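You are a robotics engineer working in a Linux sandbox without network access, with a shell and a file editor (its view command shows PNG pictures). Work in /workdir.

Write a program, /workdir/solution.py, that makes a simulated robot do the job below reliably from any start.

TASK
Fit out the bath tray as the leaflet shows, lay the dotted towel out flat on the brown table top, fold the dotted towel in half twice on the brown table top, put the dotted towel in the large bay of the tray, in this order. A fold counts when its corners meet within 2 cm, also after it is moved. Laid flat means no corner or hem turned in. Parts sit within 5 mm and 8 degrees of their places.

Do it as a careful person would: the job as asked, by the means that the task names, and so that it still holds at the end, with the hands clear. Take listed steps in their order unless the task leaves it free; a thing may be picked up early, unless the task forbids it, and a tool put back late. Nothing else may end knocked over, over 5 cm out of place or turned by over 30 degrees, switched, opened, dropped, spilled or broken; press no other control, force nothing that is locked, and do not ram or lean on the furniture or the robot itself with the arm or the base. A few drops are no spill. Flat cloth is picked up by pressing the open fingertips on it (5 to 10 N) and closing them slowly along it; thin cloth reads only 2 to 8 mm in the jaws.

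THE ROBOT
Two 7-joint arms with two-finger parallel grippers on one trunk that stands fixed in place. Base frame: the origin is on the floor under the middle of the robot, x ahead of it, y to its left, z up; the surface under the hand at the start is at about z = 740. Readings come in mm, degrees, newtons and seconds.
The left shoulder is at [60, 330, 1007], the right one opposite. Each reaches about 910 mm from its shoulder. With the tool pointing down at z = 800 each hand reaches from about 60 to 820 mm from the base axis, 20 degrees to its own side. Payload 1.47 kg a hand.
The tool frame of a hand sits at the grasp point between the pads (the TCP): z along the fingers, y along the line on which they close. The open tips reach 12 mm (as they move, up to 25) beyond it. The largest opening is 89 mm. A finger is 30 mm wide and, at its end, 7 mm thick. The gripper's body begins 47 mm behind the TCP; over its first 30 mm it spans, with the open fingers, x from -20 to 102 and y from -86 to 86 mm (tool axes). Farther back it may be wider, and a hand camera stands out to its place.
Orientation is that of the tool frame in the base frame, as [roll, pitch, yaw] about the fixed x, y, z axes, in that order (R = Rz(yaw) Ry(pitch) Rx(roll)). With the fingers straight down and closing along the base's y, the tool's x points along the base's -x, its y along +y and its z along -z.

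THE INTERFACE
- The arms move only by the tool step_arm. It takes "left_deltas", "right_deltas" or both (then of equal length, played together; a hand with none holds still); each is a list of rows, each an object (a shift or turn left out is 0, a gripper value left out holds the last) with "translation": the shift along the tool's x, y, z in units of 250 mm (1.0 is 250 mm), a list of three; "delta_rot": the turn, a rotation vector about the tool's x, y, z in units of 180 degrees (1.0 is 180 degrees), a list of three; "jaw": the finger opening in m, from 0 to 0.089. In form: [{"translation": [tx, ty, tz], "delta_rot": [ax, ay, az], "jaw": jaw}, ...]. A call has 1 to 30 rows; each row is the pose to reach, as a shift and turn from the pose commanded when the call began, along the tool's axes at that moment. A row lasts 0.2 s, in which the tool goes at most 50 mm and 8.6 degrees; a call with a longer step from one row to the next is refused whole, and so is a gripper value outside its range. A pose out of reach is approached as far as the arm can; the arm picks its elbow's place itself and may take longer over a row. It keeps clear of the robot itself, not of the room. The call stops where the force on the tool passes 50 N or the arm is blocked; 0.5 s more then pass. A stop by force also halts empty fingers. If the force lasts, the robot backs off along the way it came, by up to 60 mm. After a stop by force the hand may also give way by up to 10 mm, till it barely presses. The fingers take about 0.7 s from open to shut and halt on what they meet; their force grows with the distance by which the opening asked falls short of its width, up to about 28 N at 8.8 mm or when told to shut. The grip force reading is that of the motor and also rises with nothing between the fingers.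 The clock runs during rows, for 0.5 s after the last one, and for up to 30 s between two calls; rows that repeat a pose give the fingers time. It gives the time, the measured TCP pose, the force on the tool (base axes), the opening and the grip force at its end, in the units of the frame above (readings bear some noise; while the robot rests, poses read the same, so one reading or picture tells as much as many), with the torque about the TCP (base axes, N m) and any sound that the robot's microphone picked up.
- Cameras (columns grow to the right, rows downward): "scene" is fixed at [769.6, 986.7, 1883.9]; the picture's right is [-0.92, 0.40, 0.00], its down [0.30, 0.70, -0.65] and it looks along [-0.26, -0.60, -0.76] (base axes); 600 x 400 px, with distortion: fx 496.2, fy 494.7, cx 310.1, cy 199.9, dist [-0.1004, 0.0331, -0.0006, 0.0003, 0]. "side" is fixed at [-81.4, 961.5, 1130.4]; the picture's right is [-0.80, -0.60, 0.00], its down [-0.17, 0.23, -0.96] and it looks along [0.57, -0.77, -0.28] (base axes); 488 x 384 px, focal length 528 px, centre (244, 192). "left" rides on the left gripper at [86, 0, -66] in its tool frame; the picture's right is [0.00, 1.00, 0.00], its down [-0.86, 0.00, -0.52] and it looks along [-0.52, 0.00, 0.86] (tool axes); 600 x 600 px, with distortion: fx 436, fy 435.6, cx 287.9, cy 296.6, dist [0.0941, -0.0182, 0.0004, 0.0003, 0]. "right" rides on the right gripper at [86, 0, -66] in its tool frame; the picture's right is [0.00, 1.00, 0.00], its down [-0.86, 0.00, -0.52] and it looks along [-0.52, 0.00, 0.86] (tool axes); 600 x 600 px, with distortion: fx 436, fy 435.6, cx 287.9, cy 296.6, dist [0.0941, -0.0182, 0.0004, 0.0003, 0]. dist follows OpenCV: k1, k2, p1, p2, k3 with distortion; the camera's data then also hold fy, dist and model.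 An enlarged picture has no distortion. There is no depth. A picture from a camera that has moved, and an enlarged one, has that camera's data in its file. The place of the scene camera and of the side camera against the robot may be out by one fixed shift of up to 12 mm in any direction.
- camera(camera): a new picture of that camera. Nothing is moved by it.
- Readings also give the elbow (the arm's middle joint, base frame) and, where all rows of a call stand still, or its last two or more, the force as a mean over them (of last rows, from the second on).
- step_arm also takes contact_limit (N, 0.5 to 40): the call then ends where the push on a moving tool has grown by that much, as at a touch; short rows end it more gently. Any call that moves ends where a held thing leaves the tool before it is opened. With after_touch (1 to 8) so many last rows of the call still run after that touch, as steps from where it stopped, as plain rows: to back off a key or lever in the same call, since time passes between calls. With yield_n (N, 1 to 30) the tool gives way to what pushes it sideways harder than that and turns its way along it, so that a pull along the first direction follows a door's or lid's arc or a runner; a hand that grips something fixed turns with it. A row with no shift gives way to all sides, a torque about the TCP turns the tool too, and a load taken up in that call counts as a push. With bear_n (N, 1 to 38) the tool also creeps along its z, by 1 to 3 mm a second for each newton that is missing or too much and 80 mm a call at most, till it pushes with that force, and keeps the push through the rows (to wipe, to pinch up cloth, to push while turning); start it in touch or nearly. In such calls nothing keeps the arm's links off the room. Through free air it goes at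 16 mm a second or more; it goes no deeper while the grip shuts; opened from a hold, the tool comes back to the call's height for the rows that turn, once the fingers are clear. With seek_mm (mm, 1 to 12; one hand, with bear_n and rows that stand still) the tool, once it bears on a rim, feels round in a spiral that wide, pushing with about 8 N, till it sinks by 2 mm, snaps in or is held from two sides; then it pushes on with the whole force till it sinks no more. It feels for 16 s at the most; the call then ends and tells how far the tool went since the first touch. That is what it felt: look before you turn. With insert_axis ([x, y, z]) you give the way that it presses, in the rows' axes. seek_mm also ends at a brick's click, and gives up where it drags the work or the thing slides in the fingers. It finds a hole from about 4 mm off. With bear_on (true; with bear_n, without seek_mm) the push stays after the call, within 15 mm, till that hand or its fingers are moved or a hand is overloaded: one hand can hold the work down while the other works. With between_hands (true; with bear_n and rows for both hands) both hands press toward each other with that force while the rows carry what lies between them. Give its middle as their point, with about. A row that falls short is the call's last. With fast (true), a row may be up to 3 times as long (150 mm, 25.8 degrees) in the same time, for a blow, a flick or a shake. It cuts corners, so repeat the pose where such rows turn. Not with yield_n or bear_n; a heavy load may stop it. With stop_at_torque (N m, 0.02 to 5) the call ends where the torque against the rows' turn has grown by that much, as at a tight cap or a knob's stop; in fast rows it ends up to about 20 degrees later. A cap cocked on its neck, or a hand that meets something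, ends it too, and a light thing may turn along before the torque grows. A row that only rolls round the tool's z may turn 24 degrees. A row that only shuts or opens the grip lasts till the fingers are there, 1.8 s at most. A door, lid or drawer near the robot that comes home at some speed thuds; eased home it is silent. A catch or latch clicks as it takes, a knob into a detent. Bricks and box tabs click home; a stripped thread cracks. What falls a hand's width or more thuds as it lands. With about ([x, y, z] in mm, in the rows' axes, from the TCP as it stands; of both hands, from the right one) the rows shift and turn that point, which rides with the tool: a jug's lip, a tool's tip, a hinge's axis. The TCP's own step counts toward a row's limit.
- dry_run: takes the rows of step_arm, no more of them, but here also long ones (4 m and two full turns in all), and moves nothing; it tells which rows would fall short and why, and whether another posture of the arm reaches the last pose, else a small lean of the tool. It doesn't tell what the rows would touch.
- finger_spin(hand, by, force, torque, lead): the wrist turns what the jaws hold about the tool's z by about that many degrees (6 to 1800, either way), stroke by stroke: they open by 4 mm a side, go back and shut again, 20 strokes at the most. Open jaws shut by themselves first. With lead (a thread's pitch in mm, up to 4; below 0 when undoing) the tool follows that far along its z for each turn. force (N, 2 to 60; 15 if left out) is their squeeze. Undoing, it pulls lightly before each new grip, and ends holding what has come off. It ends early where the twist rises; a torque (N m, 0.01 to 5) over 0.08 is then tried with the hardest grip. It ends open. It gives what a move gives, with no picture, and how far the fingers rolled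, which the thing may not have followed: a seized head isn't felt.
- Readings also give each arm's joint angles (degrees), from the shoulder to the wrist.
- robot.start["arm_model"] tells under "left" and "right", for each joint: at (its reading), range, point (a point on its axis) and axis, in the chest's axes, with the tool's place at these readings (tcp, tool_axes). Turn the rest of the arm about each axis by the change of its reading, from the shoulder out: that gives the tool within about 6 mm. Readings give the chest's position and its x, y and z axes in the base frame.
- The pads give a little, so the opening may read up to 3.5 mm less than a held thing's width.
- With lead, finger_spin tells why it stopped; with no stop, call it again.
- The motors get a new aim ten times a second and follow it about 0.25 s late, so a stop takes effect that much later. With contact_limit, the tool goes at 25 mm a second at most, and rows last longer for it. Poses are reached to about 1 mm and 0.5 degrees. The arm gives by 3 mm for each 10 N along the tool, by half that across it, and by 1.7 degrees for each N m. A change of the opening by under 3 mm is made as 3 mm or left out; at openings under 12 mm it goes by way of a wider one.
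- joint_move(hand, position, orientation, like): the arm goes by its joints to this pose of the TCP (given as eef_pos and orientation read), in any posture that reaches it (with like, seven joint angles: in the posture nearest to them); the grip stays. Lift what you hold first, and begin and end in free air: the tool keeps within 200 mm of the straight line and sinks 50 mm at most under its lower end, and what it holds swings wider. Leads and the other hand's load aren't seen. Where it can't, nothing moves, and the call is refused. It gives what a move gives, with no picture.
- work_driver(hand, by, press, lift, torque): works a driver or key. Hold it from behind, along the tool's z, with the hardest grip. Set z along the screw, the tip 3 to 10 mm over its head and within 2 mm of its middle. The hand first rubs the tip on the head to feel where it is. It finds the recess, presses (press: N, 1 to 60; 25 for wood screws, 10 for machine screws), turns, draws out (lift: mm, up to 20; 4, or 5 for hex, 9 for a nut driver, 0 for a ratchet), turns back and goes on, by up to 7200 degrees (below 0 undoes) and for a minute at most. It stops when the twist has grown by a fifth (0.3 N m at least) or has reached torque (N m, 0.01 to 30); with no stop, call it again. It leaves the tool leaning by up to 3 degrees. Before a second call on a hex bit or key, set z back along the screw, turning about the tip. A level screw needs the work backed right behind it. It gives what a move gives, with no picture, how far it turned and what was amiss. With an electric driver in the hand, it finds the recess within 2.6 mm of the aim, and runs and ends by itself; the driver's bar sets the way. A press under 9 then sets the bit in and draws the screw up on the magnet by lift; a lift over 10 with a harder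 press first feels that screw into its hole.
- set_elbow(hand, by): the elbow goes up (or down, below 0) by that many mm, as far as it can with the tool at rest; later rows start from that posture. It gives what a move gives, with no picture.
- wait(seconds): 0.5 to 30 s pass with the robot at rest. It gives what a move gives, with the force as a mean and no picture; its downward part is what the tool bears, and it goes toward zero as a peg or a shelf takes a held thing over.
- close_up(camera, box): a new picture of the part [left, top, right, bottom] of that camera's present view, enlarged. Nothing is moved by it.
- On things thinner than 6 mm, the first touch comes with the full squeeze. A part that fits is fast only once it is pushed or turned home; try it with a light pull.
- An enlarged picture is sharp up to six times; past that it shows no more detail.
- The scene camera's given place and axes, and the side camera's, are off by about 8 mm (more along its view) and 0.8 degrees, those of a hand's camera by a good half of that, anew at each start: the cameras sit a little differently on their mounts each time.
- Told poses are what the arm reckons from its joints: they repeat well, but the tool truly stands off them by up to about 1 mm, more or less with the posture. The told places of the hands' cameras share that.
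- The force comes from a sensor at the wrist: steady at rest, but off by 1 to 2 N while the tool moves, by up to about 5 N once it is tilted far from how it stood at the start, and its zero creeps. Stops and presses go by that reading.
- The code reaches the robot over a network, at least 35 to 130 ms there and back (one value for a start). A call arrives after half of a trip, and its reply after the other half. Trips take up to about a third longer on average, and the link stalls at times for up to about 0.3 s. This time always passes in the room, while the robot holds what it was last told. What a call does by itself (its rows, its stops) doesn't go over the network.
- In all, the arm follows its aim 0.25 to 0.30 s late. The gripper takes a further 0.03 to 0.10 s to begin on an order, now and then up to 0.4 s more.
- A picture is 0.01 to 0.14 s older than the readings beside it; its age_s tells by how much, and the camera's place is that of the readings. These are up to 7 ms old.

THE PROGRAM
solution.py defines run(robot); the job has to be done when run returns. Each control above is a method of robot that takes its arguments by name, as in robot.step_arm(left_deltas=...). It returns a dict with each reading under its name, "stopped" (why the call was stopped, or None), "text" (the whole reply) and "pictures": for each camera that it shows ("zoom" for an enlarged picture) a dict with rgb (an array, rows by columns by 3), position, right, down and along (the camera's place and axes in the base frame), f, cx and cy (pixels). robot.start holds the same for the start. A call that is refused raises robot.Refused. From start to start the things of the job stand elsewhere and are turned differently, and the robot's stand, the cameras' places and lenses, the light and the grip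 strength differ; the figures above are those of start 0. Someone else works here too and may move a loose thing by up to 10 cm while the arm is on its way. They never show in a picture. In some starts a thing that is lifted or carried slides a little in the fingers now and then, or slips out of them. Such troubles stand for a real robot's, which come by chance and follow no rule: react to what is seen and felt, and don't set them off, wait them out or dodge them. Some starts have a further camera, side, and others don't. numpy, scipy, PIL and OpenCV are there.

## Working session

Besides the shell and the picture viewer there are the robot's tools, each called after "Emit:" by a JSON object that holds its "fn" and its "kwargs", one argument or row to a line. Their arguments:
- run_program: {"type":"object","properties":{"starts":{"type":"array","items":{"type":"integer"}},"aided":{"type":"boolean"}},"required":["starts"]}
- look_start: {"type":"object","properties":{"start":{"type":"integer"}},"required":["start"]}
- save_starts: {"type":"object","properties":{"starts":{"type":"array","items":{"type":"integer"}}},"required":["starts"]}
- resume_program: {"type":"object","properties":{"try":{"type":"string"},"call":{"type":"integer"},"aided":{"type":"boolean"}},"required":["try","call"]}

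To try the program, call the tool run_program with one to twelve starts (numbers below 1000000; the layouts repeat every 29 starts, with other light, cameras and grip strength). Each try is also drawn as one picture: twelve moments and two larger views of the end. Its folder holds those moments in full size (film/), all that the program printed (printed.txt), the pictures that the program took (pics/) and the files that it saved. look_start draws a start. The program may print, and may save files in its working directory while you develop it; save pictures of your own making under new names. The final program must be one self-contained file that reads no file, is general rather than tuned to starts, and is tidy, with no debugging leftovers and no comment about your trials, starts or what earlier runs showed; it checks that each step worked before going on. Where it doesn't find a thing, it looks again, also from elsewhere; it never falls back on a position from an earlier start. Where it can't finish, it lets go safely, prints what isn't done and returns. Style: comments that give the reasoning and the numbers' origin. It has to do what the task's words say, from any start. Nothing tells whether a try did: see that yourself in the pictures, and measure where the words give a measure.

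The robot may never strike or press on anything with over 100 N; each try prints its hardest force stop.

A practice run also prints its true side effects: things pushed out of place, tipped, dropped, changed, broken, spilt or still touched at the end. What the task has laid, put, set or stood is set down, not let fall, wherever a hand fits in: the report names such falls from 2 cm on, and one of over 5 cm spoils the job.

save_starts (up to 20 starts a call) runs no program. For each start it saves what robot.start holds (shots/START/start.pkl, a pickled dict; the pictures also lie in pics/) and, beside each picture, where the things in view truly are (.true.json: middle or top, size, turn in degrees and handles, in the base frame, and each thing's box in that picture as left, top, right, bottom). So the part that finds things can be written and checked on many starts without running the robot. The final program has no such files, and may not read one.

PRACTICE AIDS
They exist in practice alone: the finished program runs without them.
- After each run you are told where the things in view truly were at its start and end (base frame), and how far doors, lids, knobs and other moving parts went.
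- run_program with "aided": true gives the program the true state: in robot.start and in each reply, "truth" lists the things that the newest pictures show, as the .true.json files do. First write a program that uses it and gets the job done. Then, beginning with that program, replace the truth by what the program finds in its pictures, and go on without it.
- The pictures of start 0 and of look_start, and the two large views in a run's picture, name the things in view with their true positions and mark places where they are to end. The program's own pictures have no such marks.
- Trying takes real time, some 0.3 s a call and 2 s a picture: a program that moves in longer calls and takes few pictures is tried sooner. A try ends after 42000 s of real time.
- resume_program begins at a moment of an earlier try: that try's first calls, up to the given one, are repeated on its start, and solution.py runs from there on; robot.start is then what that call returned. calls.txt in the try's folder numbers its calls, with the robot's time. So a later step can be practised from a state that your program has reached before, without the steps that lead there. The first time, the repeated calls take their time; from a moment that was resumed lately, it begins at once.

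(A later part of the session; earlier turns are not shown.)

Emit:
{"fn": "run_program", "kwargs": {
  "starts": [407,408,409,418,419,423,424,425,426,430,432,434],
  "aided": true
}}

```text
start 407: the program ran to its end; ended at 960 s after 403 calls; force stops 0; side effects: none; picture: runs/058_start407/film.png
truly, at the start (base frame, mm): bottle stand middle [475.0, 253.0, 765.0], turned -164.0 degrees; small shampoo bottle middle [657.0, 261.0, 785.0], turned -13.0 degrees; small conditioner bottle middle [738.0, 443.0, 785.0], turned 142.0 degrees; small body wash bottle middle [469.0, 502.0, 785.0], turned 176.0 degrees; blue soap dish middle [559.0, 431.0, 765.0], turned 43.0 degrees; yuzu soap middle [603.0, 196.0, 753.0], turned -68.0 degrees; dotted towel middle [545.0, 60.0, 765.0], its own corners [[557.0, 73.0, 741.0], [678.0, 45.0, 750.0], [455.0, 60.0, 768.0], [382.0, 30.0, 742.0]], 22% lying open; brown table top top [690.0, 0.0, 740.0], turned -90.0 degrees; large bay of the tray top [525.0, -330.0, 746.0], turned -90.0 degrees; cypress bath tray middle [525.0, -300.0, 761.0], turned -90.0 degrees; leaflet middle [843.0, 75.0, 873.0], turned -88.0 degrees
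truly, at the end (base frame, mm): bottle stand middle [574.0, -194.0, 771.0], turned -91.0 degrees; small shampoo bottle middle [622.0, -195.0, 791.0], turned -45.0 degrees; small conditioner bottle middle [574.0, -194.0, 791.0], turned 114.0 degrees; small body wash bottle middle [526.0, -193.0, 791.0], turned 161.0 degrees; blue soap dish middle [450.0, -192.0, 771.0], turned -91.0 degrees; yuzu soap middle [451.0, -193.0, 801.0], turned -91.0 degrees; dotted towel middle [531.0, -326.0, 750.0], its own corners [[635.0, -267.0, 747.0], [635.0, -257.0, 747.0], [631.0, -246.0, 747.0], [614.0, -237.0, 757.0]], 28% lying open; brown table top top [690.0, 0.0, 740.0], turned -90.0 degrees; large bay of the tray top [525.0, -330.0, 746.0], turned -91.0 degrees; cypress bath tray middle [526.0, -300.0, 761.0], turned -91.0 degrees

start 408: the program ran to its end; ended at 1217 s after 558 calls; force stops 0; side effects: none; picture: runs/058_start408/film.png
truly, at the start (base frame, mm): bottle stand middle [430.0, 383.0, 765.0], turned 119.0 degrees; small shampoo bottle middle [240.0, 450.0, 785.0], turned 43.0 degrees; small conditioner bottle middle [472.0, 263.0, 785.0], turned 93.0 degrees; small body wash bottle middle [322.0, 480.0, 785.0], turned 105.0 degrees; blue soap dish middle [708.0, 456.0, 765.0], turned -17.0 degrees; yuzu soap middle [423.0, 525.0, 753.0], turned -126.0 degrees; dotted towel middle [379.0, 52.0, 763.0], its own corners [[408.0, 62.0, 741.0], [503.0, 31.0, 752.0], [308.0, -28.0, 781.0], [230.0, 4.0, 741.0]], 23% lying open; brown table top top [540.0, 50.0, 740.0], turned -90.0 degrees; large bay of the tray top [375.0, -280.0, 746.0], turned -90.0 degrees; cypress bath tray middle [375.0, -250.0, 761.0], turned -90.0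 degrees; leaflet middle [717.0, 99.0, 873.0], turned -87.0 degrees
truly, at the end (base frame, mm): bottle stand middle [422.0, -142.0, 771.0], turned 90.0 degrees; small shampoo bottle middle [469.0, -141.0, 791.0], turned -19.0 degrees; small conditioner bottle middle [421.0, -142.0, 791.0], turned 31.0 degrees; small body wash bottle middle [375.0, -141.0, 791.0], turned 75.0 degrees; blue soap dish middle [296.0, -143.0, 771.0], turned 90.0 degrees; yuzu soap middle [298.0, -144.0, 801.0], turned -90.0 degrees; dotted towel middle [364.0, 274.0, 742.0], its own corners [[219.0, 491.0, 741.0], [512.0, 439.0, 759.0], [505.0, 61.0, 748.0], [219.0, 119.0, 741.0]], 98% lying open; brown table top top [540.0, 50.0, 740.0], turned -90.0 degrees; large bay of the tray top [376.0, -280.0, 746.0], turned -90.0 degrees; cypress bath tray middle [376.0, -250.0, 761.0], turned -90.0 degrees
EXC

start 409: the program ran to its end; ended at 1221 s after 566 calls; force stops 0; side effects: none; picture: runs/058_start409/film.png
truly, at the start (base frame, mm): bottle stand middle [371.0, 367.0, 765.0], turned 0.0 degrees; small shampoo bottle middle [577.0, 270.0, 785.0], turned 5.0 degrees; small conditioner bottle middle [598.0, 370.0, 785.0], turned 101.0 degrees; small body wash bottle middle [439.0, 326.0, 785.0], turned 166.0 degrees; blue soap dish middle [579.0, 184.0, 765.0], turned 110.0 degrees; yuzu soap middle [670.0, 406.0, 753.0], turned 116.0 degrees; dotted towel middle [523.0, -21.0, 762.0], its own corners [[533.0, -8.0, 741.0], [640.0, -30.0, 746.0], [456.0, -50.0, 767.0], [397.0, -94.0, 741.0]], 21% lying open; brown table top top [690.0, -50.0, 740.0], turned -90.0 degrees; large bay of the tray top [525.0, -380.0, 746.0], turned -90.0 degrees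; cypress bath tray middle [525.0, -350.0, 761.0], turned -90.0 degrees
truly, at the end (base frame, mm): bottle stand middle [574.0, -244.0, 771.0], turned 90.0 degrees; small shampoo bottle middle [622.0, -245.0, 791.0], turned -40.0 degrees; small conditioner bottle middle [574.0, -245.0, 791.0], turned 63.0 degrees; small body wash bottle middle [525.0, -244.0, 791.0], turned 133.0 degrees; blue soap dish middle [448.0, -243.0, 771.0], turned 89.0 degrees; yuzu soap middle [448.0, -244.0, 801.0], turned 89.0 degrees; dotted towel middle [469.0, 197.0, 743.0], its own corners [[387.0, 400.0, 742.0], [389.0, 399.0, 741.0], [403.0, -15.0, 743.0], [436.0, 76.0, 757.0]], 49% lying open; brown table top top [690.0, -50.0, 740.0], turned -90.0 degrees; large bay of the tray top [526.0, -381.0, 746.0], turned -90.0 degrees; cypress bath tray middle [526.0, -351.0, 761.0], turned -90.0 degrees
EXC

start 418: the program ran to its end; ended at 834 s after 391 calls; force stops 0; side effects: none; picture: runs/058_start418/film.png
truly, at the start (base frame, mm): bottle stand middle [481.0, 246.0, 765.0], turned 157.0 degrees; small shampoo bottle middle [471.0, 390.0, 785.0], turned 9.0 degrees; small conditioner bottle middle [710.0, 260.0, 785.0], turned -31.0 degrees; small body wash bottle middle [796.0, 384.0, 785.0], turned -74.0 degrees; blue soap dish middle [569.0, 394.0, 765.0], turned -91.0 degrees; yuzu soap middle [637.0, 216.0, 753.0], turned -176.0 degrees; dotted towel middle [572.0, 39.0, 760.0], its own corners [[589.0, 50.0, 741.0], [694.0, 27.0, 744.0], [485.0, -11.0, 768.0], [413.0, -6.0, 742.0]], 22% lying open; brown table top top [740.0, 0.0, 740.0], turned -90.0 degrees; large bay of the tray top [575.0, -330.0, 746.0], turned -90.0 degrees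; cypress bath tray middle [575.0, -300.0, 761.0], turned -90.0 degrees
truly, at the end (base frame, mm): bottle stand middle [621.0, -190.0, 771.0], turned 90.0 degrees; small shampoo bottle middle [669.0, -189.0, 791.0], turned -36.0 degrees; small conditioner bottle middle [621.0, -189.0, 791.0], turned -73.0 degrees; small body wash bottle middle [574.0, -189.0, 791.0], turned -101.0 degrees; blue soap dish middle [496.0, -191.0, 771.0], turned 90.0 degrees; yuzu soap middle [496.0, -190.0, 801.0], turned -90.0 degrees; dotted towel middle [587.0, -331.0, 749.0], its own corners [[495.0, -412.0, 747.0], [486.0, -408.0, 747.0], [486.0, -410.0, 748.0], [493.0, -405.0, 761.0]], 26% lying open; brown table top top [740.0, 0.0, 740.0], turned -90.0 degrees; large bay of the tray top [575.0, -329.0, 746.0], turned -90.0 degrees; cypress bath tray middle [575.0, -299.0, 761.0], turned -90.0 degrees

start 419: the program ran to its end; ended at 915 s after 422 calls; force stops 0; side effects: none; picture: runs/058_start419/film.png
truly, at the start (base frame, mm): bottle stand middle [662.0, 353.0, 765.0], turned -160.0 degrees; small shampoo bottle middle [632.0, 150.0, 785.0], turned 17.0 degrees; small conditioner bottle middle [505.0, 346.0, 785.0], turned 101.0 degrees; small body wash bottle middle [566.0, 198.0, 785.0], turned 85.0 degrees; blue soap dish middle [469.0, 259.0, 765.0], turned -177.0 degrees; yuzu soap middle [709.0, 31.0, 753.0], turned -118.0 degrees; dotted towel middle [604.0, -65.0, 761.0], its own corners [[624.0, -74.0, 741.0], [692.0, -156.0, 756.0], [509.0, -42.0, 750.0], [454.0, -7.0, 742.0]], 22% lying open; brown table top top [740.0, -150.0, 740.0], turned -90.0 degrees; large bay of the tray top [575.0, -480.0, 746.0], turned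 -90.0 degrees; cypress bath tray middle [575.0, -450.0, 761.0], turned -90.0 degrees
truly, at the end (base frame, mm): bottle stand middle [621.0, -340.0, 771.0], turned -90.0 degrees; small shampoo bottle middle [669.0, -340.0, 791.0], turned -43.0 degrees; small conditioner bottle middle [621.0, -340.0, 791.0], turned 57.0 degrees; small body wash bottle middle [573.0, -340.0, 791.0], turned 45.0 degrees; blue soap dish middle [496.0, -342.0, 771.0], turned -90.0 degrees; yuzu soap middle [497.0, -342.0, 801.0], turned -90.0 degrees; dotted towel middle [588.0, -480.0, 751.0], its own corners [[493.0, -570.0, 748.0], [495.0, -568.0, 750.0], [494.0, -564.0, 747.0], [488.0, -544.0, 748.0]], 26% lying open; brown table top top [740.0, -150.0, 740.0], turned -90.0 degrees; large bay of the tray top [575.0, -479.0, 746.0], turned -90.0 degrees; cypress bath tray middle [575.0, -449.0, 761.0], turned -90.0 degrees

start 423: the program ran to its end; ended at 794 s after 360 calls; force stops 0; side effects: none; picture: runs/058_start423/film.png
truly, at the start (base frame, mm): bottle stand middle [513.0, 156.0, 765.0], turned 82.0 degrees; small shampoo bottle middle [758.0, 296.0, 785.0], turned 21.0 degrees; small conditioner bottle middle [657.0, 393.0, 785.0], turned 85.0 degrees; small body wash bottle middle [694.0, 173.0, 785.0], turned 105.0 degrees; blue soap dish middle [686.0, 270.0, 765.0], turned 168.0 degrees; yuzu soap middle [882.0, 335.0, 753.0], turned -49.0 degrees; dotted towel middle [602.0, 6.0, 762.0], its own corners [[626.0, 10.0, 741.0], [705.0, -62.0, 746.0], [528.0, 41.0, 759.0], [441.0, 28.0, 741.0]], 21% lying open; brown table top top [740.0, -50.0, 740.0], turned -90.0 degrees; large bay of the tray top [575.0, -380.0, 746.0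], turned -90.0 degrees; cypress bath tray middle [575.0, -350.0, 761.0], turned -90.0 degrees
truly, at the end (base frame, mm): bottle stand middle [622.0, -241.0, 771.0], turned 90.0 degrees; small shampoo bottle middle [670.0, -240.0, 791.0], turned 7.0 degrees; small conditioner bottle middle [622.0, -241.0, 791.0], turned 57.0 degrees; small body wash bottle middle [574.0, -242.0, 791.0], turned 98.0 degrees; blue soap dish middle [498.0, -242.0, 771.0], turned 90.0 degrees; yuzu soap middle [497.0, -242.0, 801.0], turned -89.0 degrees; dotted towel middle [586.0, -386.0, 750.0], its own corners [[485.0, -466.0, 754.0], [500.0, -468.0, 758.0], [497.0, -470.0, 749.0], [487.0, -462.0, 748.0]], 26% lying open; brown table top top [740.0, -50.0, 740.0], turned -90.0 degrees; large bay of the tray top [575.0, -380.0, 746.0], turned -90.0 degrees; cypress bath tray middle [575.0, -350.0, 761.0], turned -90.0 degrees

start 424: the program ran to its end; ended at 1071 s after 493 calls; force stops 0; side effects: none; picture: runs/058_start424/film.png
truly, at the start (base frame, mm): bottle stand middle [440.0, 316.0, 765.0], turned -89.0 degrees; small shampoo bottle middle [423.0, 465.0, 785.0], turned 150.0 degrees; small conditioner bottle middle [429.0, 242.0, 785.0], turned 57.0 degrees; small body wash bottle middle [496.0, 414.0, 785.0], turned 30.0 degrees; blue soap dish middle [663.0, 318.0, 765.0], turned 67.0 degrees; yuzu soap middle [729.0, 461.0, 753.0], turned -159.0 degrees; dotted towel middle [564.0, 29.0, 760.0], its own corners [[571.0, 30.0, 741.0], [669.0, -25.0, 746.0], [464.0, 15.0, 760.0], [398.0, 47.0, 741.0]], 23% lying open; brown table top top [690.0, 0.0, 740.0], turned -90.0 degrees; large bay of the tray top [525.0, -330.0, 746.0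], turned -90.0 degrees; cypress bath tray middle [525.0, -300.0, 761.0], turned -90.0 degrees
truly, at the end (base frame, mm): bottle stand middle [573.0, -192.0, 771.0], turned -90.0 degrees; small shampoo bottle middle [621.0, -191.0, 791.0], turned 84.0 degrees; small conditioner bottle middle [572.0, -191.0, 791.0], turned -4.0 degrees; small body wash bottle middle [524.0, -192.0, 791.0], turned 13.0 degrees; blue soap dish middle [446.0, -193.0, 771.0], turned -90.0 degrees; yuzu soap middle [446.0, -192.0, 801.0], turned -90.0 degrees; dotted towel middle [535.0, -335.0, 751.0], its own corners [[432.0, -412.0, 754.0], [443.0, -416.0, 752.0], [446.0, -422.0, 747.0], [442.0, -413.0, 747.0]], 26% lying open; brown table top top [690.0, 0.0, 740.0], turned -90.0 degrees; large bay of the tray top [525.0, -330.0, 746.0], turned -90.0 degrees; cypress bath tray middle [525.0, -300.0, 761.0], turned -90.0 degrees

start 425: the program ran to its end; ended at 1080 s after 493 calls; force stops 0; side effects: tenugui is still touched; picture: runs/058_start425/film.png
truly, at the start (base frame, mm): bottle stand middle [560.0, 264.0, 765.0], turned 62.0 degrees; small shampoo bottle middle [463.0, 110.0, 785.0], turned -75.0 degrees; small conditioner bottle middle [756.0, 428.0, 785.0], turned -168.0 degrees; small body wash bottle middle [446.0, 312.0, 785.0], turned 171.0 degrees; blue soap dish middle [697.0, 240.0, 765.0], turned -165.0 degrees; yuzu soap middle [610.0, 385.0, 753.0], turned -116.0 degrees; dotted towel middle [615.0, 30.0, 760.0], its own corners [[628.0, 36.0, 741.0], [725.0, -12.0, 747.0], [557.0, 1.0, 755.0], [442.0, 10.0, 742.0]], 24% lying open; brown table top top [740.0, -100.0, 740.0], turned -90.0 degrees; large bay of the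 tray top [575.0, -430.0, 746.0], turned -90.0 degrees; cypress bath tray middle [575.0, -400.0, 761.0], turned -90.0 degrees; folded blue t-shirt middle [572.0, 975.0, 771.0], turned -89.0 degrees; folded blue t-shirt middle [575.0, 980.0, 750.0], turned -91.0 degrees
truly, at the end (base frame, mm): bottle stand middle [623.0, -289.0, 771.0], turned 90.0 degrees; small shampoo bottle middle [670.0, -288.0, 791.0], turned -117.0 degrees; small conditioner bottle middle [622.0, -290.0, 791.0], turned 176.0 degrees; small body wash bottle middle [575.0, -289.0, 791.0], turned 153.0 degrees; blue soap dish middle [498.0, -291.0, 771.0], turned -90.0 degrees; yuzu soap middle [500.0, -291.0, 801.0], turned -90.0 degrees; dotted towel middle [595.0, 167.0, 741.0], its own corners [[464.0, 386.0, 745.0], [763.0, 339.0, 741.0], [737.0, -47.0, 743.0], [416.0, -17.0, 745.0]], 97% lying open; brown table top top [740.0, -100.0, 740.0], turned -90.0 degrees; large bay of the tray top [577.0, -428.0, 746.0], turned -90.0 degrees; cypress bath tray middle [577.0, -398.0, 761.0], turned -90.0 degrees
EXC

start 426: the program ran to its end; ended at 1171 s after 546 calls; force stops 1, the hardest at 61 N; side effects: tenugui is still touched; picture: runs/058_start426/film.png
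truly, at the start (base frame, mm): bottle stand middle [467.0, 221.0, 765.0], turned -10.0 degrees; small shampoo bottle middle [549.0, 373.0, 785.0], turned 178.0 degrees; small conditioner bottle middle [565.0, 451.0, 785.0], turned -113.0 degrees; small body wash bottle middle [636.0, 386.0, 785.0], turned 4.0 degrees; blue soap dish middle [754.0, 434.0, 765.0], turned 131.0 degrees; yuzu soap middle [716.0, 191.0, 753.0], turned 26.0 degrees; dotted towel middle [548.0, 5.0, 761.0], its own corners [[566.0, 15.0, 741.0], [676.0, -17.0, 753.0], [457.0, -33.0, 743.0], [377.0, 7.0, 741.0]], 23% lying open; brown table top top [690.0, -50.0, 740.0], turned -90.0 degrees; large bay of the tray top [525.0, -380.0, 746.0], turned -90.0 degrees; cypress bath tray middle [525.0, -350.0, 761.0], turned -90.0 degrees
truly, at the end (base frame, mm): bottle stand middle [574.0, -242.0, 771.0], turned -89.0 degrees; small shampoo bottle middle [622.0, -241.0, 791.0], turned 135.0 degrees; small conditioner bottle middle [575.0, -243.0, 791.0], turned -153.0 degrees; small body wash bottle middle [527.0, -244.0, 791.0], turned -29.0 degrees; blue soap dish middle [448.0, -242.0, 771.0], turned 89.0 degrees; yuzu soap middle [449.0, -242.0, 801.0], turned 88.0 degrees; dotted towel middle [455.0, -29.0, 748.0], its own corners [[388.0, 17.0, 821.0], [394.0, 18.0, 820.0], [375.0, 69.0, 744.0], [375.0, 68.0, 741.0]], 26% lying open; brown table top top [690.0, -50.0, 740.0], turned -90.0 degrees; cypress bath tray middle [527.0, -350.0, 761.0], turned -90.0 degrees; leaflet middle [868.0, -141.0, 873.0], turned -98.0 degrees
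EXC

start 430: the program ran to its end; ended at 857 s after 387 calls; force stops 0; side effects: none; picture: runs/058_start430/film.png
truly, at the start (base frame, mm): bottle stand middle [533.0, 400.0, 765.0], turned 122.0 degrees; small shampoo bottle middle [861.0, 359.0, 785.0], turned -18.0 degrees; small conditioner bottle middle [664.0, 378.0, 785.0], turned -130.0 degrees; small body wash bottle middle [695.0, 509.0, 785.0], turned 144.0 degrees; blue soap dish middle [818.0, 466.0, 765.0], turned 9.0 degrees; yuzu soap middle [636.0, 228.0, 753.0], turned 20.0 degrees; dotted towel middle [575.0, 48.0, 759.0], its own corners [[601.0, 48.0, 741.0], [673.0, -36.0, 752.0], [469.0, 57.0, 748.0], [416.0, 105.0, 741.0]], 25% lying open; brown table top top [740.0, 0.0, 740.0], turned -90.0 degrees; large bay of the tray top [575.0, -330.0, 746.0], turned -90.0 degrees; cypress bath tray middle [575.0, -300.0, 761.0], turned -90.0 degrees
truly, at the end (base frame, mm): bottle stand middle [622.0, -192.0, 771.0], turned 90.0 degrees; small shampoo bottle middle [670.0, -191.0, 791.0], turned -45.0 degrees; small conditioner bottle middle [622.0, -192.0, 791.0], turned -165.0 degrees; small body wash bottle middle [575.0, -193.0, 791.0], turned 133.0 degrees; blue soap dish middle [496.0, -192.0, 771.0], turned -90.0 degrees; yuzu soap middle [495.0, -191.0, 801.0], turned 90.0 degrees; dotted towel middle [587.0, -333.0, 750.0], its own corners [[481.0, -410.0, 749.0], [492.0, -415.0, 755.0], [496.0, -410.0, 747.0], [487.0, -402.0, 747.0]], 26% lying open; brown table top top [740.0, 0.0, 740.0], turned -90.0 degrees; large bay of the tray top [575.0, -330.0, 746.0], turned -90.0 degrees; cypress bath tray middle [575.0, -300.0, 761.0], turned -90.0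 degrees

start 432: the program ran to its end; ended at 842 s after 374 calls; force stops 0; side effects: none; picture: runs/058_start432/film.png
truly, at the start (base frame, mm): bottle stand middle [401.0, 243.0, 765.0], turned -117.0 degrees; small shampoo bottle middle [460.0, 375.0, 785.0], turned 163.0 degrees; small conditioner bottle middle [631.0, 419.0, 785.0], turned 152.0 degrees; small body wash bottle middle [619.0, 314.0, 785.0], turned 110.0 degrees; blue soap dish middle [450.0, 474.0, 765.0], turned -14.0 degrees; yuzu soap middle [535.0, 279.0, 753.0], turned 129.0 degrees; dotted towel middle [477.0, 4.0, 762.0], its own corners [[489.0, 9.0, 741.0], [602.0, -13.0, 752.0], [402.0, -54.0, 767.0], [342.0, -68.0, 741.0]], 21% lying open; brown table top top [640.0, -50.0, 740.0], turned -90.0 degrees; large bay of the tray top [475.0, -380.0, 746.0], turned -90.0 degrees; cypress bath tray middle [475.0, -350.0, 761.0], turned -90.0 degrees; leaflet middle [804.0, -154.0, 873.0], turned -72.0 degrees
truly, at the end (base frame, mm): bottle stand middle [524.0, -240.0, 771.0], turned -91.0 degrees; small shampoo bottle middle [571.0, -239.0, 791.0], turned 99.0 degrees; small conditioner bottle middle [524.0, -240.0, 791.0], turned 91.0 degrees; small body wash bottle middle [476.0, -239.0, 791.0], turned 61.0 degrees; blue soap dish middle [399.0, -239.0, 771.0], turned -91.0 degrees; yuzu soap middle [399.0, -240.0, 801.0], turned 88.0 degrees; dotted towel middle [486.0, -382.0, 750.0], its own corners [[392.0, -462.0, 747.0], [384.0, -455.0, 747.0], [387.0, -462.0, 749.0], [389.0, -462.0, 754.0]], 27% lying open; brown table top top [640.0, -50.0, 740.0], turned -90.0 degrees; large bay of the tray top [476.0, -378.0, 746.0], turned -90.0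 degrees; cypress bath tray middle [476.0, -348.0, 761.0], turned -90.0 degrees

start 434: the program ran to its end; ended at 876 s after 389 calls; force stops 0; side effects: none; picture: runs/058_start434/film.png
truly, at the start (base frame, mm): bottle stand middle [500.0, 268.0, 765.0], turned 134.0 degrees; small shampoo bottle middle [482.0, 470.0, 785.0], turned -61.0 degrees; small conditioner bottle middle [587.0, 480.0, 785.0], turned -46.0 degrees; small body wash bottle middle [635.0, 394.0, 785.0], turned 164.0 degrees; blue soap dish middle [665.0, 196.0, 765.0], turned 12.0 degrees; yuzu soap middle [718.0, 367.0, 753.0], turned -165.0 degrees; dotted towel middle [634.0, 49.0, 760.0], its own corners [[650.0, 41.0, 741.0], [737.0, -28.0, 748.0], [542.0, 41.0, 742.0], [475.0, 86.0, 741.0]], 23% lying open; brown table top top [740.0, 0.0, 740.0], turned -90.0 degrees; large bay of the tray top [575.0, -330.0, 746.0], turned -90.0 degrees; cypress bath tray middle [575.0, -300.0, 761.0], turned -90.0 degrees
truly, at the end (base frame, mm): bottle stand middle [624.0, -190.0, 771.0], turned -90.0 degrees; small shampoo bottle middle [671.0, -189.0, 791.0], turned -92.0 degrees; small conditioner bottle middle [624.0, -190.0, 791.0], turned -78.0 degrees; small body wash bottle middle [575.0, -191.0, 791.0], turned 150.0 degrees; blue soap dish middle [499.0, -191.0, 771.0], turned -90.0 degrees; yuzu soap middle [499.0, -191.0, 801.0], turned -90.0 degrees; dotted towel middle [589.0, -334.0, 750.0], its own corners [[486.0, -407.0, 757.0], [495.0, -411.0, 755.0], [496.0, -417.0, 747.0], [490.0, -410.0, 755.0]], 26% lying open; brown table top top [740.0, 0.0, 740.0], turned -90.0 degrees; large bay of the tray top [577.0, -328.0, 746.0], turned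 -90.0 degrees; cypress bath tray middle [577.0, -298.0, 761.0], turned -90.0 degrees
```

```bash
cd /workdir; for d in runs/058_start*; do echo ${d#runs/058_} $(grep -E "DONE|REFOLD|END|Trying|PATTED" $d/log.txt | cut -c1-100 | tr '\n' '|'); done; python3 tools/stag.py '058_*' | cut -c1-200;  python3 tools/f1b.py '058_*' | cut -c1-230
```

```text
start407 [403 960s 2487r] DONE hems True gap 38.0 xy 36.6|[403 960s 2487r] END|
start408 [287 627s 1333r] Trying again: the left hand fell short.|[304 655s 1367r] Trying again: the left hand fell short.|[316 676s 1385r] Trying again: the left hand fell short.|[330 698s 1404r] Trying again: the left hand fell short.|[558 1216s 3300r] END|
start409 [113 248s 466r] Trying again: the move was stopped: stopped in row 4 (right hand): the held thing le|[214 444s 691r] Trying again: the soap slipped out.|[383 810s 2068r] REFOLD may_refold|[558 1202s 3280r] Trying again: the move was stopped: stopped in row 4 (right hand): the held thing |[566 1221s 3301r] END|
start418 [157 327s 561r] Trying again: the soap dish does not show between the fingers.|[163 336s 571r] Trying again: the soap dish has moved.|[384 823s 2214r] DONE hems False gap 15.9 xy 9.8|[391 834s 2249r] PATTED gap 15.9 xy 9.8|[391 834s 2249r] END|
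start419 [84 196s 412r] Trying again: the move was stopped: stopped in row 13 (right hand): the held thing le|[162 349s 593r] Trying again: the move was stopped: stopped in row 20 (right hand): the held thing l|[415 898s 2283r] DONE hems False gap 27.7 xy 27.7|[422 915s 2317r] PATTED gap 26.5 xy 26.5|[422 915s 2317r] END|
start423 [353 781s 2219r] DONE hems False gap 16.9 xy 15.1|[360 794s 2253r] PATTED gap 17.5 xy 15.1|[360 794s 2253r] END|
start424 [49 126s 327r] Trying again: the fingers met something on their way to the bottle stand.|[323 692s 1661r] REFOLD may_refold|[486 1059s 3099r] DONE hems False gap 19.0 xy 17.2|[493 1071s 3123r] PATTED gap 18.6 xy 17.2|[493 1071s 3123r] END|
start425 [233 507s 976r] Trying again: the towel has moved.|[372 814s 2259r] REFOLD may_refold|[493 1080s 3302r] END|
start426 [180 395s 645r] Trying again: the move was stopped: stopped in row 6 (left hand): the held thing lef|[477 1028s 2895r] Trying again: the move was stopped: stopped in row 4 (left hand): the force on the|[546 1172s 3329r] END|
start430 [159 356s 596r] Trying again: the soap dish has moved between the fingers.|[380 844s 2330r] DONE hems False gap 16.6 xy 15.0|[387 856s 2360r] PATTED gap 16.1 xy 15.0|[387 856s 2360r] END|
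start432 [367 830s 2461r] DONE hems False gap 11.1 xy 10.6|[374 842s 2493r] PATTED gap 11.1 xy 10.6|[374 842s 2493r] END|
start434 [382 864s 2386r] DONE hems False gap 18.0 xy 13.5|[389 875s 2416r] PATTED gap 17.3 xy 14.1|[389 875s 2416r] END|
058_start407
    333 stow    c0(  0,  0,^ 0) c1(  0,  4,^ 1) c2(  3, -1,^ 5) c3(-10, 10,^ 5) gap 17
    339 stow    c0(  0,  0,^ 0) c1(  0,  4,^ 1) c2(  2, -5,^ 6) c3(-11, 12,^ 9) gap 22
    349 stow    c0(  0,  0,^ 0) c1(  1,  4,^ 1) c2(  3,  0,^ 4) c3(-11, 16,^ 6) gap 22
    373 stow    c0(  0,  0,^ 0) c1(  0,  4,^ 1) c2(  2,  1,^ 4) c3(-16, 16,^ 7) gap 24
    383 stow    c0(  0,  0,^ 0) c1(  0,  3,^ 1) c2(  1,  2,^ 4) c3(-17, 16,^ 6) gap 25
    403 inspect c0(  0,  0,^ 0) c1(  1, 10,^ 0) c2( -3, 21,^ 0) c3(-19, 29,^10) gap 38 w4.8
058_start409
    377 stow    c0(  0,  0,^ 0) c1(  4, -0,^ 2) c2(  0,  5,^ 2) c3( -4,-13,^15) gap 22
    383 stow    c0(  0,  0,^ 0) c1(  4, -0,^ 2) c2(  0,  6,^ 2) c3( -5,-17,^15) gap 27
058_start418
    349 stow    c0(  0,  0,^ 0) c2(  2, 14,^ 0) c1(  2,  8,^ 1) c3( -8, 14,^17) gap 24
    355 stow    c0(  0,  0,^ 0) c2(  2, 14,^ 0) c1(  2,  8,^ 1) c3( -7, 15,^13) gap 21
    364 stow    c0(  0,  0,^ 0) c2(  3, 14,^ 0) c1(  2,  8,^ 1) c3( -6, 15,^13) gap 21
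    384 inspect c0(  0,  0,^ 0) c2(  8, -3,^ 1) c1(  9, -4,^ 0) c3(  2, -7,^14) gap 16 w4.8
    391 inspect c0(  0,  0,^ 0) c1(  9, -4,^ 0) c2(  9, -2,^ 1) c3(  2, -7,^14) gap 16 w4.8
058_start419
    379 stow    c2(  0,  0,^ 0) c3( -4,-15,^11) c0( -5,  9,^13) c1( -8,  9,^15) gap 24
    385 stow    c2(  0,  0,^ 0) c3(  0,-13,^ 2) c0( -5, 16,^ 0) c1( -7, 18,^ 2) gap 32
    395 stow    c2(  0,  0,^ 0) c3( -1,-14,^ 2) c0( -5, 15,^ 0) c1( -8, 16,^ 2) gap 31
    415 inspect c2(  0,  0,^ 0) c3(  6,-20,^ 1) c0(  1,  7,^ 2) c1( -1,  6,^ 5) gap 28 w4.0
    422 inspect c2(  0,  0,^ 0) c0(  1,  6,^ 1) c3(  5,-20,^ 1) c1( -1,  4,^ 3) gap 26 w4.0
058_start423
    318 stow    c2(  0,  0,^ 0) c3(  2,  1,^ 8) c0(  6, -5,^ 9) c1( -8,  5,^11) gap 17
    324 stow    c2(  0,  0,^ 0) c3(  3,  3,^ 2) c0(  5, -1,^ 9) c1(-11, 10,^ 9) gap 20
    333 stow    c2(  0,  0,^ 0) c3(  3,  2,^ 3) c0(  6, -1,^ 9) c1(-12, 10,^ 9) gap 21
    353 inspect c2(  0,  0,^ 0) c3(  9, -8,^ 0) c0( 12, -4,^ 6) c1( -3, -2,^ 9) gap 17 w4.8
    360 inspect c3(  0,  0,^ 0) c2( -9,  8,^ 1) c0(  2,  4,^ 6) c1(-13,  6,^10) gap 17 w4.8
058_start424
    450 stow    c2(  0,  0,^ 0) c3( -1,  2,^ 4) c1( -3,  5,^ 9) c0(  6, -1,^14) gap 15
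    457 stow    c2(  0,  0,^ 0) c3( -1,  2,^ 1) c1( -3,  5,^ 5) c0(  7, -1,^ 8) gap 12
    466 stow    c2(  0,  0,^ 0) c3(  0,  2,^ 1) c1( -3,  5,^ 6) c0(  7, -1,^ 8) gap 12
    486 inspect c2(  0,  0,^ 0) c3(  4, -9,^ 1) c1(  3, -6,^ 5) c0( 13,-10,^ 8) gap 19 w3.9
    493 inspect c2(  0,  0,^ 0) c3(  3, -9,^ 0) c1(  3, -6,^ 5) c0( 13,-10,^ 7) gap 19 w3.9
058_start425
    366 stow    c3(  0,  0,^ 0) c2(  6,  3,^ 3) c0(  0,  3,^10) c1(  6,  1,^12) gap 13
    372 stow    c3(  0,  0,^ 0) c2(  6,  3,^ 2) c0(  0,  6,^ 9) c1(  7,  1,^11) gap 13
058_start426
    350 stow    c2(  0,  0,^ 0) c0(  1,  8,^ 1) c3(  1,  2,^ 1) c1( -5,  8,^19) gap 21
    356 stow    c2(  0,  0,^ 0) c0( 10,  8,^ 1) c3(  2,  2,^ 1) c1( 56, 21,^ 5) gap 57
058_start430
    345 stow    c2(  0,  0,^ 0) c3(  4, -1,^ 8) c0( -3,  5,^13) c1( -3,  7,^22) gap 23
    351 stow    c2(  0,  0,^ 0) c3(  4,  0,^ 0) c0(  8,  6,^ 0) c1( -2, 11,^ 8) gap 15
    360 stow    c2(  0,  0,^ 0) c3(  5,  0,^ 0) c0(  9,  6,^ 0) c1( -1, 10,^ 8) gap 14
    380 inspect c2(  0,  0,^ 0) c3(  9, -7,^ 0) c0( 15,  1,^ 2) c1(  4,  5,^ 9) gap 17 w3.6
    387 inspect c2(  0,  0,^ 0) c3(  9, -7,^ 0) c0( 15,  1,^ 2) c1(  4,  5,^ 8) gap 16 w3.6
058_start432
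    331 stow    c0(  0,  0,^ 0) c2( -4, 13,^ 0) c1(  3,  2,^ 1) c3( -4, 17,^ 7) gap 19
    337 stow    c0(  0,  0,^ 0) c2( -4, 14,^ 1) c1(  3,  2,^ 1) c3( -5, 16,^ 6) gap 18
    347 stow    c0(  0,  0,^ 0) c2( -4, 14,^ 1) c1(  3,  2,^ 1) c3( -4, 16,^ 6) gap 18
    367 inspect c0(  0,  0,^ 0) c2(  5,  0,^ 2) c1(  8, -7,^ 0) c3(  3,  0,^ 7) gap 11 w4.8
    374 inspect c0(  0,  0,^ 0) c1(  8, -7,^ 0) c2(  5,  0,^ 2) c3(  3,  0,^ 7) gap 11 w4.8
058_start434
    347 stow    c2(  0,  0,^ 0) c1( -6,  2,^ 8) c3( -1,  1,^10) c0(  3, -1,^13) gap 13
    353 stow    c2(  0,  0,^ 0) c1( -9,  7,^ 7) c3( -1,  1,^10) c0(  5, -4,^12) gap 18
    362 stow    c2(  0,  0,^ 0) c1( -8,  5,^ 6) c3(  0,  0,^ 9) c0(  4, -4,^13) gap 17
    382 inspect c2(  0,  0,^ 0) c1(  1, -6,^ 9) c3(  5, -7,^10) c0(  9,-10,^12) gap 18 w4.8
    389 inspect c2(  0,  0,^ 0) c1(  1, -6,^ 8) c3(  6, -7,^ 8) c0( 10, -9,^10) gap 17 w4.8
058:407 R c3 z 8 st( 16,  3) true-seen(  4,  9,  9) strip( -1, -5,  3) low( -3, -1) | L c0 z 4 st( 22,  9) true-seen(  4, -1,  0) strip( -4,  1,  4) low(  0,  0)
058:409 R c3 z12 st( 24, 21) true-seen(  5, -2,  0) strip(-15,  7, 13) low(  1, -6) | L c0 z 3 st( 30, 12) true-seen(  1, -3,  0) strip(  0,  6,  1) low( -1,  1)
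058:409 R c2 z 0 st( 34, -5) true-seen(  0,  1,  2) strip( -1, 26, 13) low(  0,  0) | L c1 z 9 st( 28,  1) true-seen(  0, -2,  0) strip( -2,  1,  1) low( -1,  0)
058:418 R c3 z10 st( 18,  6) true-seen(  4,  5,  4) strip( -7,  3,  4) low(  0,  0) | L c0 z 3 st( 30, 13) true-seen(  4, -2,  0) strip( -5,  5,  2) low(  0,  1)
058:419 R c1 z 3 st( 21,-10) true-seen(  4,  0,  6) strip( -4,  3,  2) low( -1,  0) | L c2 z 3 st(  5, -4) true-seen( -1, -6,  0) strip( 14, -4, 13) low( -1, -1)
058:423 R c1 z 4 st( 22,  3) true-seen(  6,  9,  8) strip( -4, -5,  2) low( -3, -2) | L c2 z 0 st( 30,  7) true-seen(  3, -4,  2) strip( -1,  3, 10) low(  0,  0)
058:424 R c1 z12 st(-13,  9) true-seen(  5,  6, 11) strip( -2,  3, -2) low( -3,  0) | L c2 z 5 st( 41, 13) true-seen(-38, -0,  0) strip( 32, -6, 12) low(  2,  0)
058:424 R c1 z11 st( 27, -1) true-seen(  5,  8, 13) strip( -1,  2,  0) low(-36, -3) | L c2 z 6 st( 19,  6) true-seen( -1, -5,  0) strip(  2,  0,  9) low(  7,  2)
058:425 R c0 z 1 st( 13, 12) true-seen(  0,  6,  0) strip( -5,  3,  0) low(  1, -1) | L c3 z 5 st( 26, 15) true-seen(  3, -7,  0) strip( -4,  9,  8) low( -7,  2)
058:426 R c1 z10 st( 16, -1) true-seen(  4,  6,  0) strip( -3,  0, 12) low( -1, -2) | L c2 z 0 st( 17,  2) true-seen(  3, -3,  0) strip(  2, -3, 15) low( -1,  0)
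058:426 R c0 z 0 st( 10,  7) true-seen(  1,  1,  0) strip(  1,  6,  2) low(  1,  0) | L c3 z 5 st( 18, 10) true-seen(  4, -2,  0) strip( -1,  2,  4) low( -7,  0)
058:430 R c1 z 1 st( 15, 11) true-seen(  4,  5,  7) strip(  0,  1,  4) low(-13,  0) | L c2 z 0 st( 28, 12) true-seen( -0, -6,  0) strip(  2,  6,  8) low(  0,  0)
058:432 R c3 z 0 st( 22, -5) true-seen( -0,  1,  0) strip( -1,  4,  3) low( -2, -1) | L c0 z 3 st( 21,  1) true-seen(  2, -2,  0) strip( -1,  4,  1) low(  1, -1)
058:434 R c1 z 7 st( 22,  3) true-seen(  5,  8,  9) strip( -4,  4,  0) low( -6, -3) | L c2 z 0 st( 27,  8) true-seen( -0, -2,  0) strip(  9, -7, 12) low( -2,  0)
```

```bash
cd /workdir; grep -E "TOP|> iron|> fold|> smooth" runs/058_start419/log.txt | cut -c1-420 | head -20; cat tools/dh.py | head -30
```

```text
[256 528s 797r] TOP view61 area 0.214 [[624,-74,741],[692,-156,756],[509,-42,750],[454,-7,742]] open 0.22 top 800.0  frame [[289,-85],[426,33],[687,-150],[719,-42]] sides [403,303,181,113] blunt [183,49,4,20] tips [<C- 457,-7 a-21 s0.93 f1.0>,<pt 685,-80 a-25 s0.22 f1.0>,<pt 677,-152 a111 s0.22 f1.0>,<pt 513,-122 a55 s0.19 f1.0>]
[278 578s 1080r] TOP view64 area 0.605 [[535,99,746],[690,-41,761],[454,256,741],[729,419,744]] open 0.59 top 772.0  frame [[699,-82],[457,256],[893,128],[759,447]] sides [286,357,416,346] blunt [39,1,160,38] tips [<C+ 455,257 a-12 s1.00 f1.0>,<C- 731,420 a-111 s0.63 f1.0>,<pt 682,-42 a93 s0.15 f1.0>,<pt 538,96 a20 s0.13 f1.0>]
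[294 617s 1295r] > smooth
[298 629s 1305r] TOP view66 area 1.003 [[436,-76,744],[750,-53,747],[739,337,745],[428,331,749]] open 0.97 top 751.0  frame [[439,-75],[424,338],[756,-54],[747,336]] sides [318,323,413,390] blunt [1,4,3,6] tips [<C- 438,-78 a49 s1.00 f1.0>,<C- 741,339 a-129 s1.00 f1.0>,<C+ 429,335 a-48 s0.99 f1.0>,<pt 753,-54 a132 s0.20 f1.0>]
[306 647s 1360r] > smooth
[309 655s 1368r] TOP view67 area 1.014 [[440,-78,744],[754,-64,744],[743,345,744],[430,325,749]] open 0.98 top 751.0  frame [[442,-76],[426,332],[758,-68],[747,344]] sides [316,321,409,412] blunt [2,4,4,2] tips [<C- 441,-80 a47 s1.00 f1.0>,<C- 744,346 a-128 s1.00 f1.0>,<C+ 431,329 a-46 s1.00 f1.0>,<pt 757,-64 a134 s0.18 f1.0>]
[309 655s 1368r] > fold [<pt 442,-76 a47 s1.00 f1.0>,<pt 426,332 a-43 s1.00 f1.0>]
[334 711s 1572r] > fold_again
[338 720s 1581r] TOP view75 area 0.516 [[435,-71,750],[439,-74,748],[418,333,741],[432,329,754]] open 0.51 top 756.0  frame [[439,-76],[419,334],[595,-68],[579,346]] sides [156,161,411,414] blunt [3,2,3,3] tips [<C- 436,-75 a46 s1.00 f1.0>,<pt 580,350 a-130 s0.22 f1.0>,<pt 597,-73 a136 s0.21 f1.0>,<pt 420,332 a-39 s0.16 f1.0>]
[338 720s 1582r] > iron {left:<pt 419,334 a-42 s1.00 f1.0>} 743.8
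[343 731s 1604r] > fold_again
[345 734s 1608r] TOP view76 area 0.516 [[435,-71,750],[439,-74,748],[419,335,741],[434,331,752]] open 0.51 top 756.0  frame [[439,-76],[421,335],[595,-68],[582,344]] sides [156,161,412,413] blunt [2,7,3,2] tips [<C- 436,-75 a46 s1.00 f1.0>,<pt 583,348 a-131 s0.22 f1.0>,<pt 597,-73 a135 s0.21 f1.0>,<pt 428,334 a-47 s0.11 f1.0>]
[379 807s 1944r] TOP view85 area 0.264 [[416,58,754],[417,55,756],[425,64,741],[440,61,752]] open 0.27 top 771.0  frame [[436,-140],[419,61],[598,-127],[585,72]] sides [162,166,202,200] blunt [0,1,1,3] tips [<pt 587,76 a-132 s0.21 f1.0>,<pt 601,-127 a142 s0.20 f1.0>,<pt 416,58 a-34 s0.19 f1.0>,<pt 436,-140 a51 s0.18 f1.0>]
[379 807s 1944r] > iron {left:<pt 419,61 a-40 s1.00 f1.0>} 747.6
[385 818s 1973r] TOP view86 area 0.270 [[410,57,741],[408,54,743],[425,64,741],[438,66,743]] open 0.27 top 763.0  frame [[438,-141],[409,60],[598,-126],[585,77]] sides [161,177,203,203] blunt [1,6,1,0] tips [<C+ 408,55 a-34 s1.00 f1.0>,<pt 602,-125 a144 s0.20 f1.0>,<pt 587,77 a-134 s0.19 f1.0>,<pt 437,-141 a52 s0.17 f1.0>]
[395 845s 2034r] TOP view87 area 0.268 [[616,58,741],[613,59,743],[622,43,741],[622,29,743]] open 0.27 top 763.0  frame [[420,-114],[416,47],[619,-116],[620,59]] sides [199,204,161,175] blunt [1,1,3,5] tips [<C+ 614,60 a-130 s0.98 f1.0>,<pt 623,-118 a134 s0.20 f1.0>,<pt 421,-117 a50 s0.20 f1.0>,<pt 415,48 a-40 s0.18 f1.0>]
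[415 898s 2283r] TOP view91 area 0.260 [[493,-570,749],[495,-569,752],[494,-563,747],[487,-543,748]] open 0.26 top 769.0  frame [[493,-567],[486,-400],[697,-554],[688,-396]] sides [204,202,168,158] blunt [0,0,1,0] tips [<C+ 494,-569 a51 s1.00 f1.0>,<pt 698,-555 a139 s0.19 f1.0>,<pt 686,-392 a-129 s0.19 f1.0>,<pt 486,-399 a-47 s0.17 f1.0>]
[422 915s 2317r] TOP view92 area 0.260 [[493,-570,748],[495,-568,750],[494,-564,747],[488,-544,748]] open 0.26 top 769.0  frame [[492,-568],[486,-400],[698,-554],[687,-396]] sides [206,202,168,158] blunt [2,0,1,0] tips [<C+ 495,-569 a51 s1.00 f1.0>,<pt 698,-555 a138 s0.19 f1.0>,<pt 686,-392 a-129 s0.19 f1.0>,<pt 486,-399 a-47 s0.16 f1.0>]
#!/usr/bin/env python3
"""dh.py RUN [from to]: compact digest of the towel phase"""
import sys,re,ast,numpy as np
L=open(f'/workdir/runs/{sys.argv[1]}/log.txt').read().split('\n'); a,b=(int(k) for k in (sys.argv[2:4] or (0,9999)))
V=0; on=False; out=[]; line=''
def C(l):
    m=re.search(r'(\[\[-?\d+,-?\d+,\d+\],.*?\]\])',l); return np.array(ast.literal_eval(m.group(1))) if m else None
def cs(c): return '|'.join(f'{p[0]},{p[1]}'+(f'^{p[2]-740}' if abs(p[2]-743)>6 else '') for p in c)
for l in L:
    m=re.match(r'\[(\d+) \d+s (\d+)r\] +(.*)',l)
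    if not m: continue
    n,t,s=int(m.group(1)),m.group(2),m.group(3)
    if s.startswith('ROOM'): on=True; line=s
    if not on or not a<=n<=b: continue
    if s.startswith('TOP'):
        out.append(line); g=re.search(r'view(\d+) area ([\d.]+)',s); ar=float(g.group(2))
        line=f'[{n}] v{g.group(1)} {ar:.2f} '+(cs(C(s))+' '+re.search(r'sides (\S+ blunt \S+)',s).group(1).replace('blunt ','') if ar>.85 or V else '')
    elif re.match(r'> (spread|smooth)',s): V=0
    elif re.match(r'> (fold_again|stow|inspect)',s): V=1; line+=' >'+s.split()[1]
    elif re.match(r'> (fold|iron|draw_out|lay_open|unfold|swivel|slide)( |$)',s): line+=' >'+s.split()[1]
    elif s.startswith('> take_by'): line+=' >faces'+''.join(re.findall(r' l(\d+)',s))
    elif s.startswith('> take ') : line+=' >take'+''.join(re.findall(r'<(C|p)',s))
    elif s.startswith('STRETCHED'): line+=' S'+s.split()[1].split('.')[0]
    elif s.startswith('Trying'): line+=' !!'+s[14:70]
    elif 'passed its limit' in s: line+=' !!F'+re.search(r'at (\d+) N',s).group(1)
    elif s.startswith('stray'): line+=' stray'+s.split()[1]
    elif s.startswith('PEEK held'): line+=' held '+cs(C(s))
    elif s.startswith('side') and V and 'side' not in line: line+=' side '+cs(C(s))
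    V=globals().get('V',0)
print('\n'.join(out+[line]))
```

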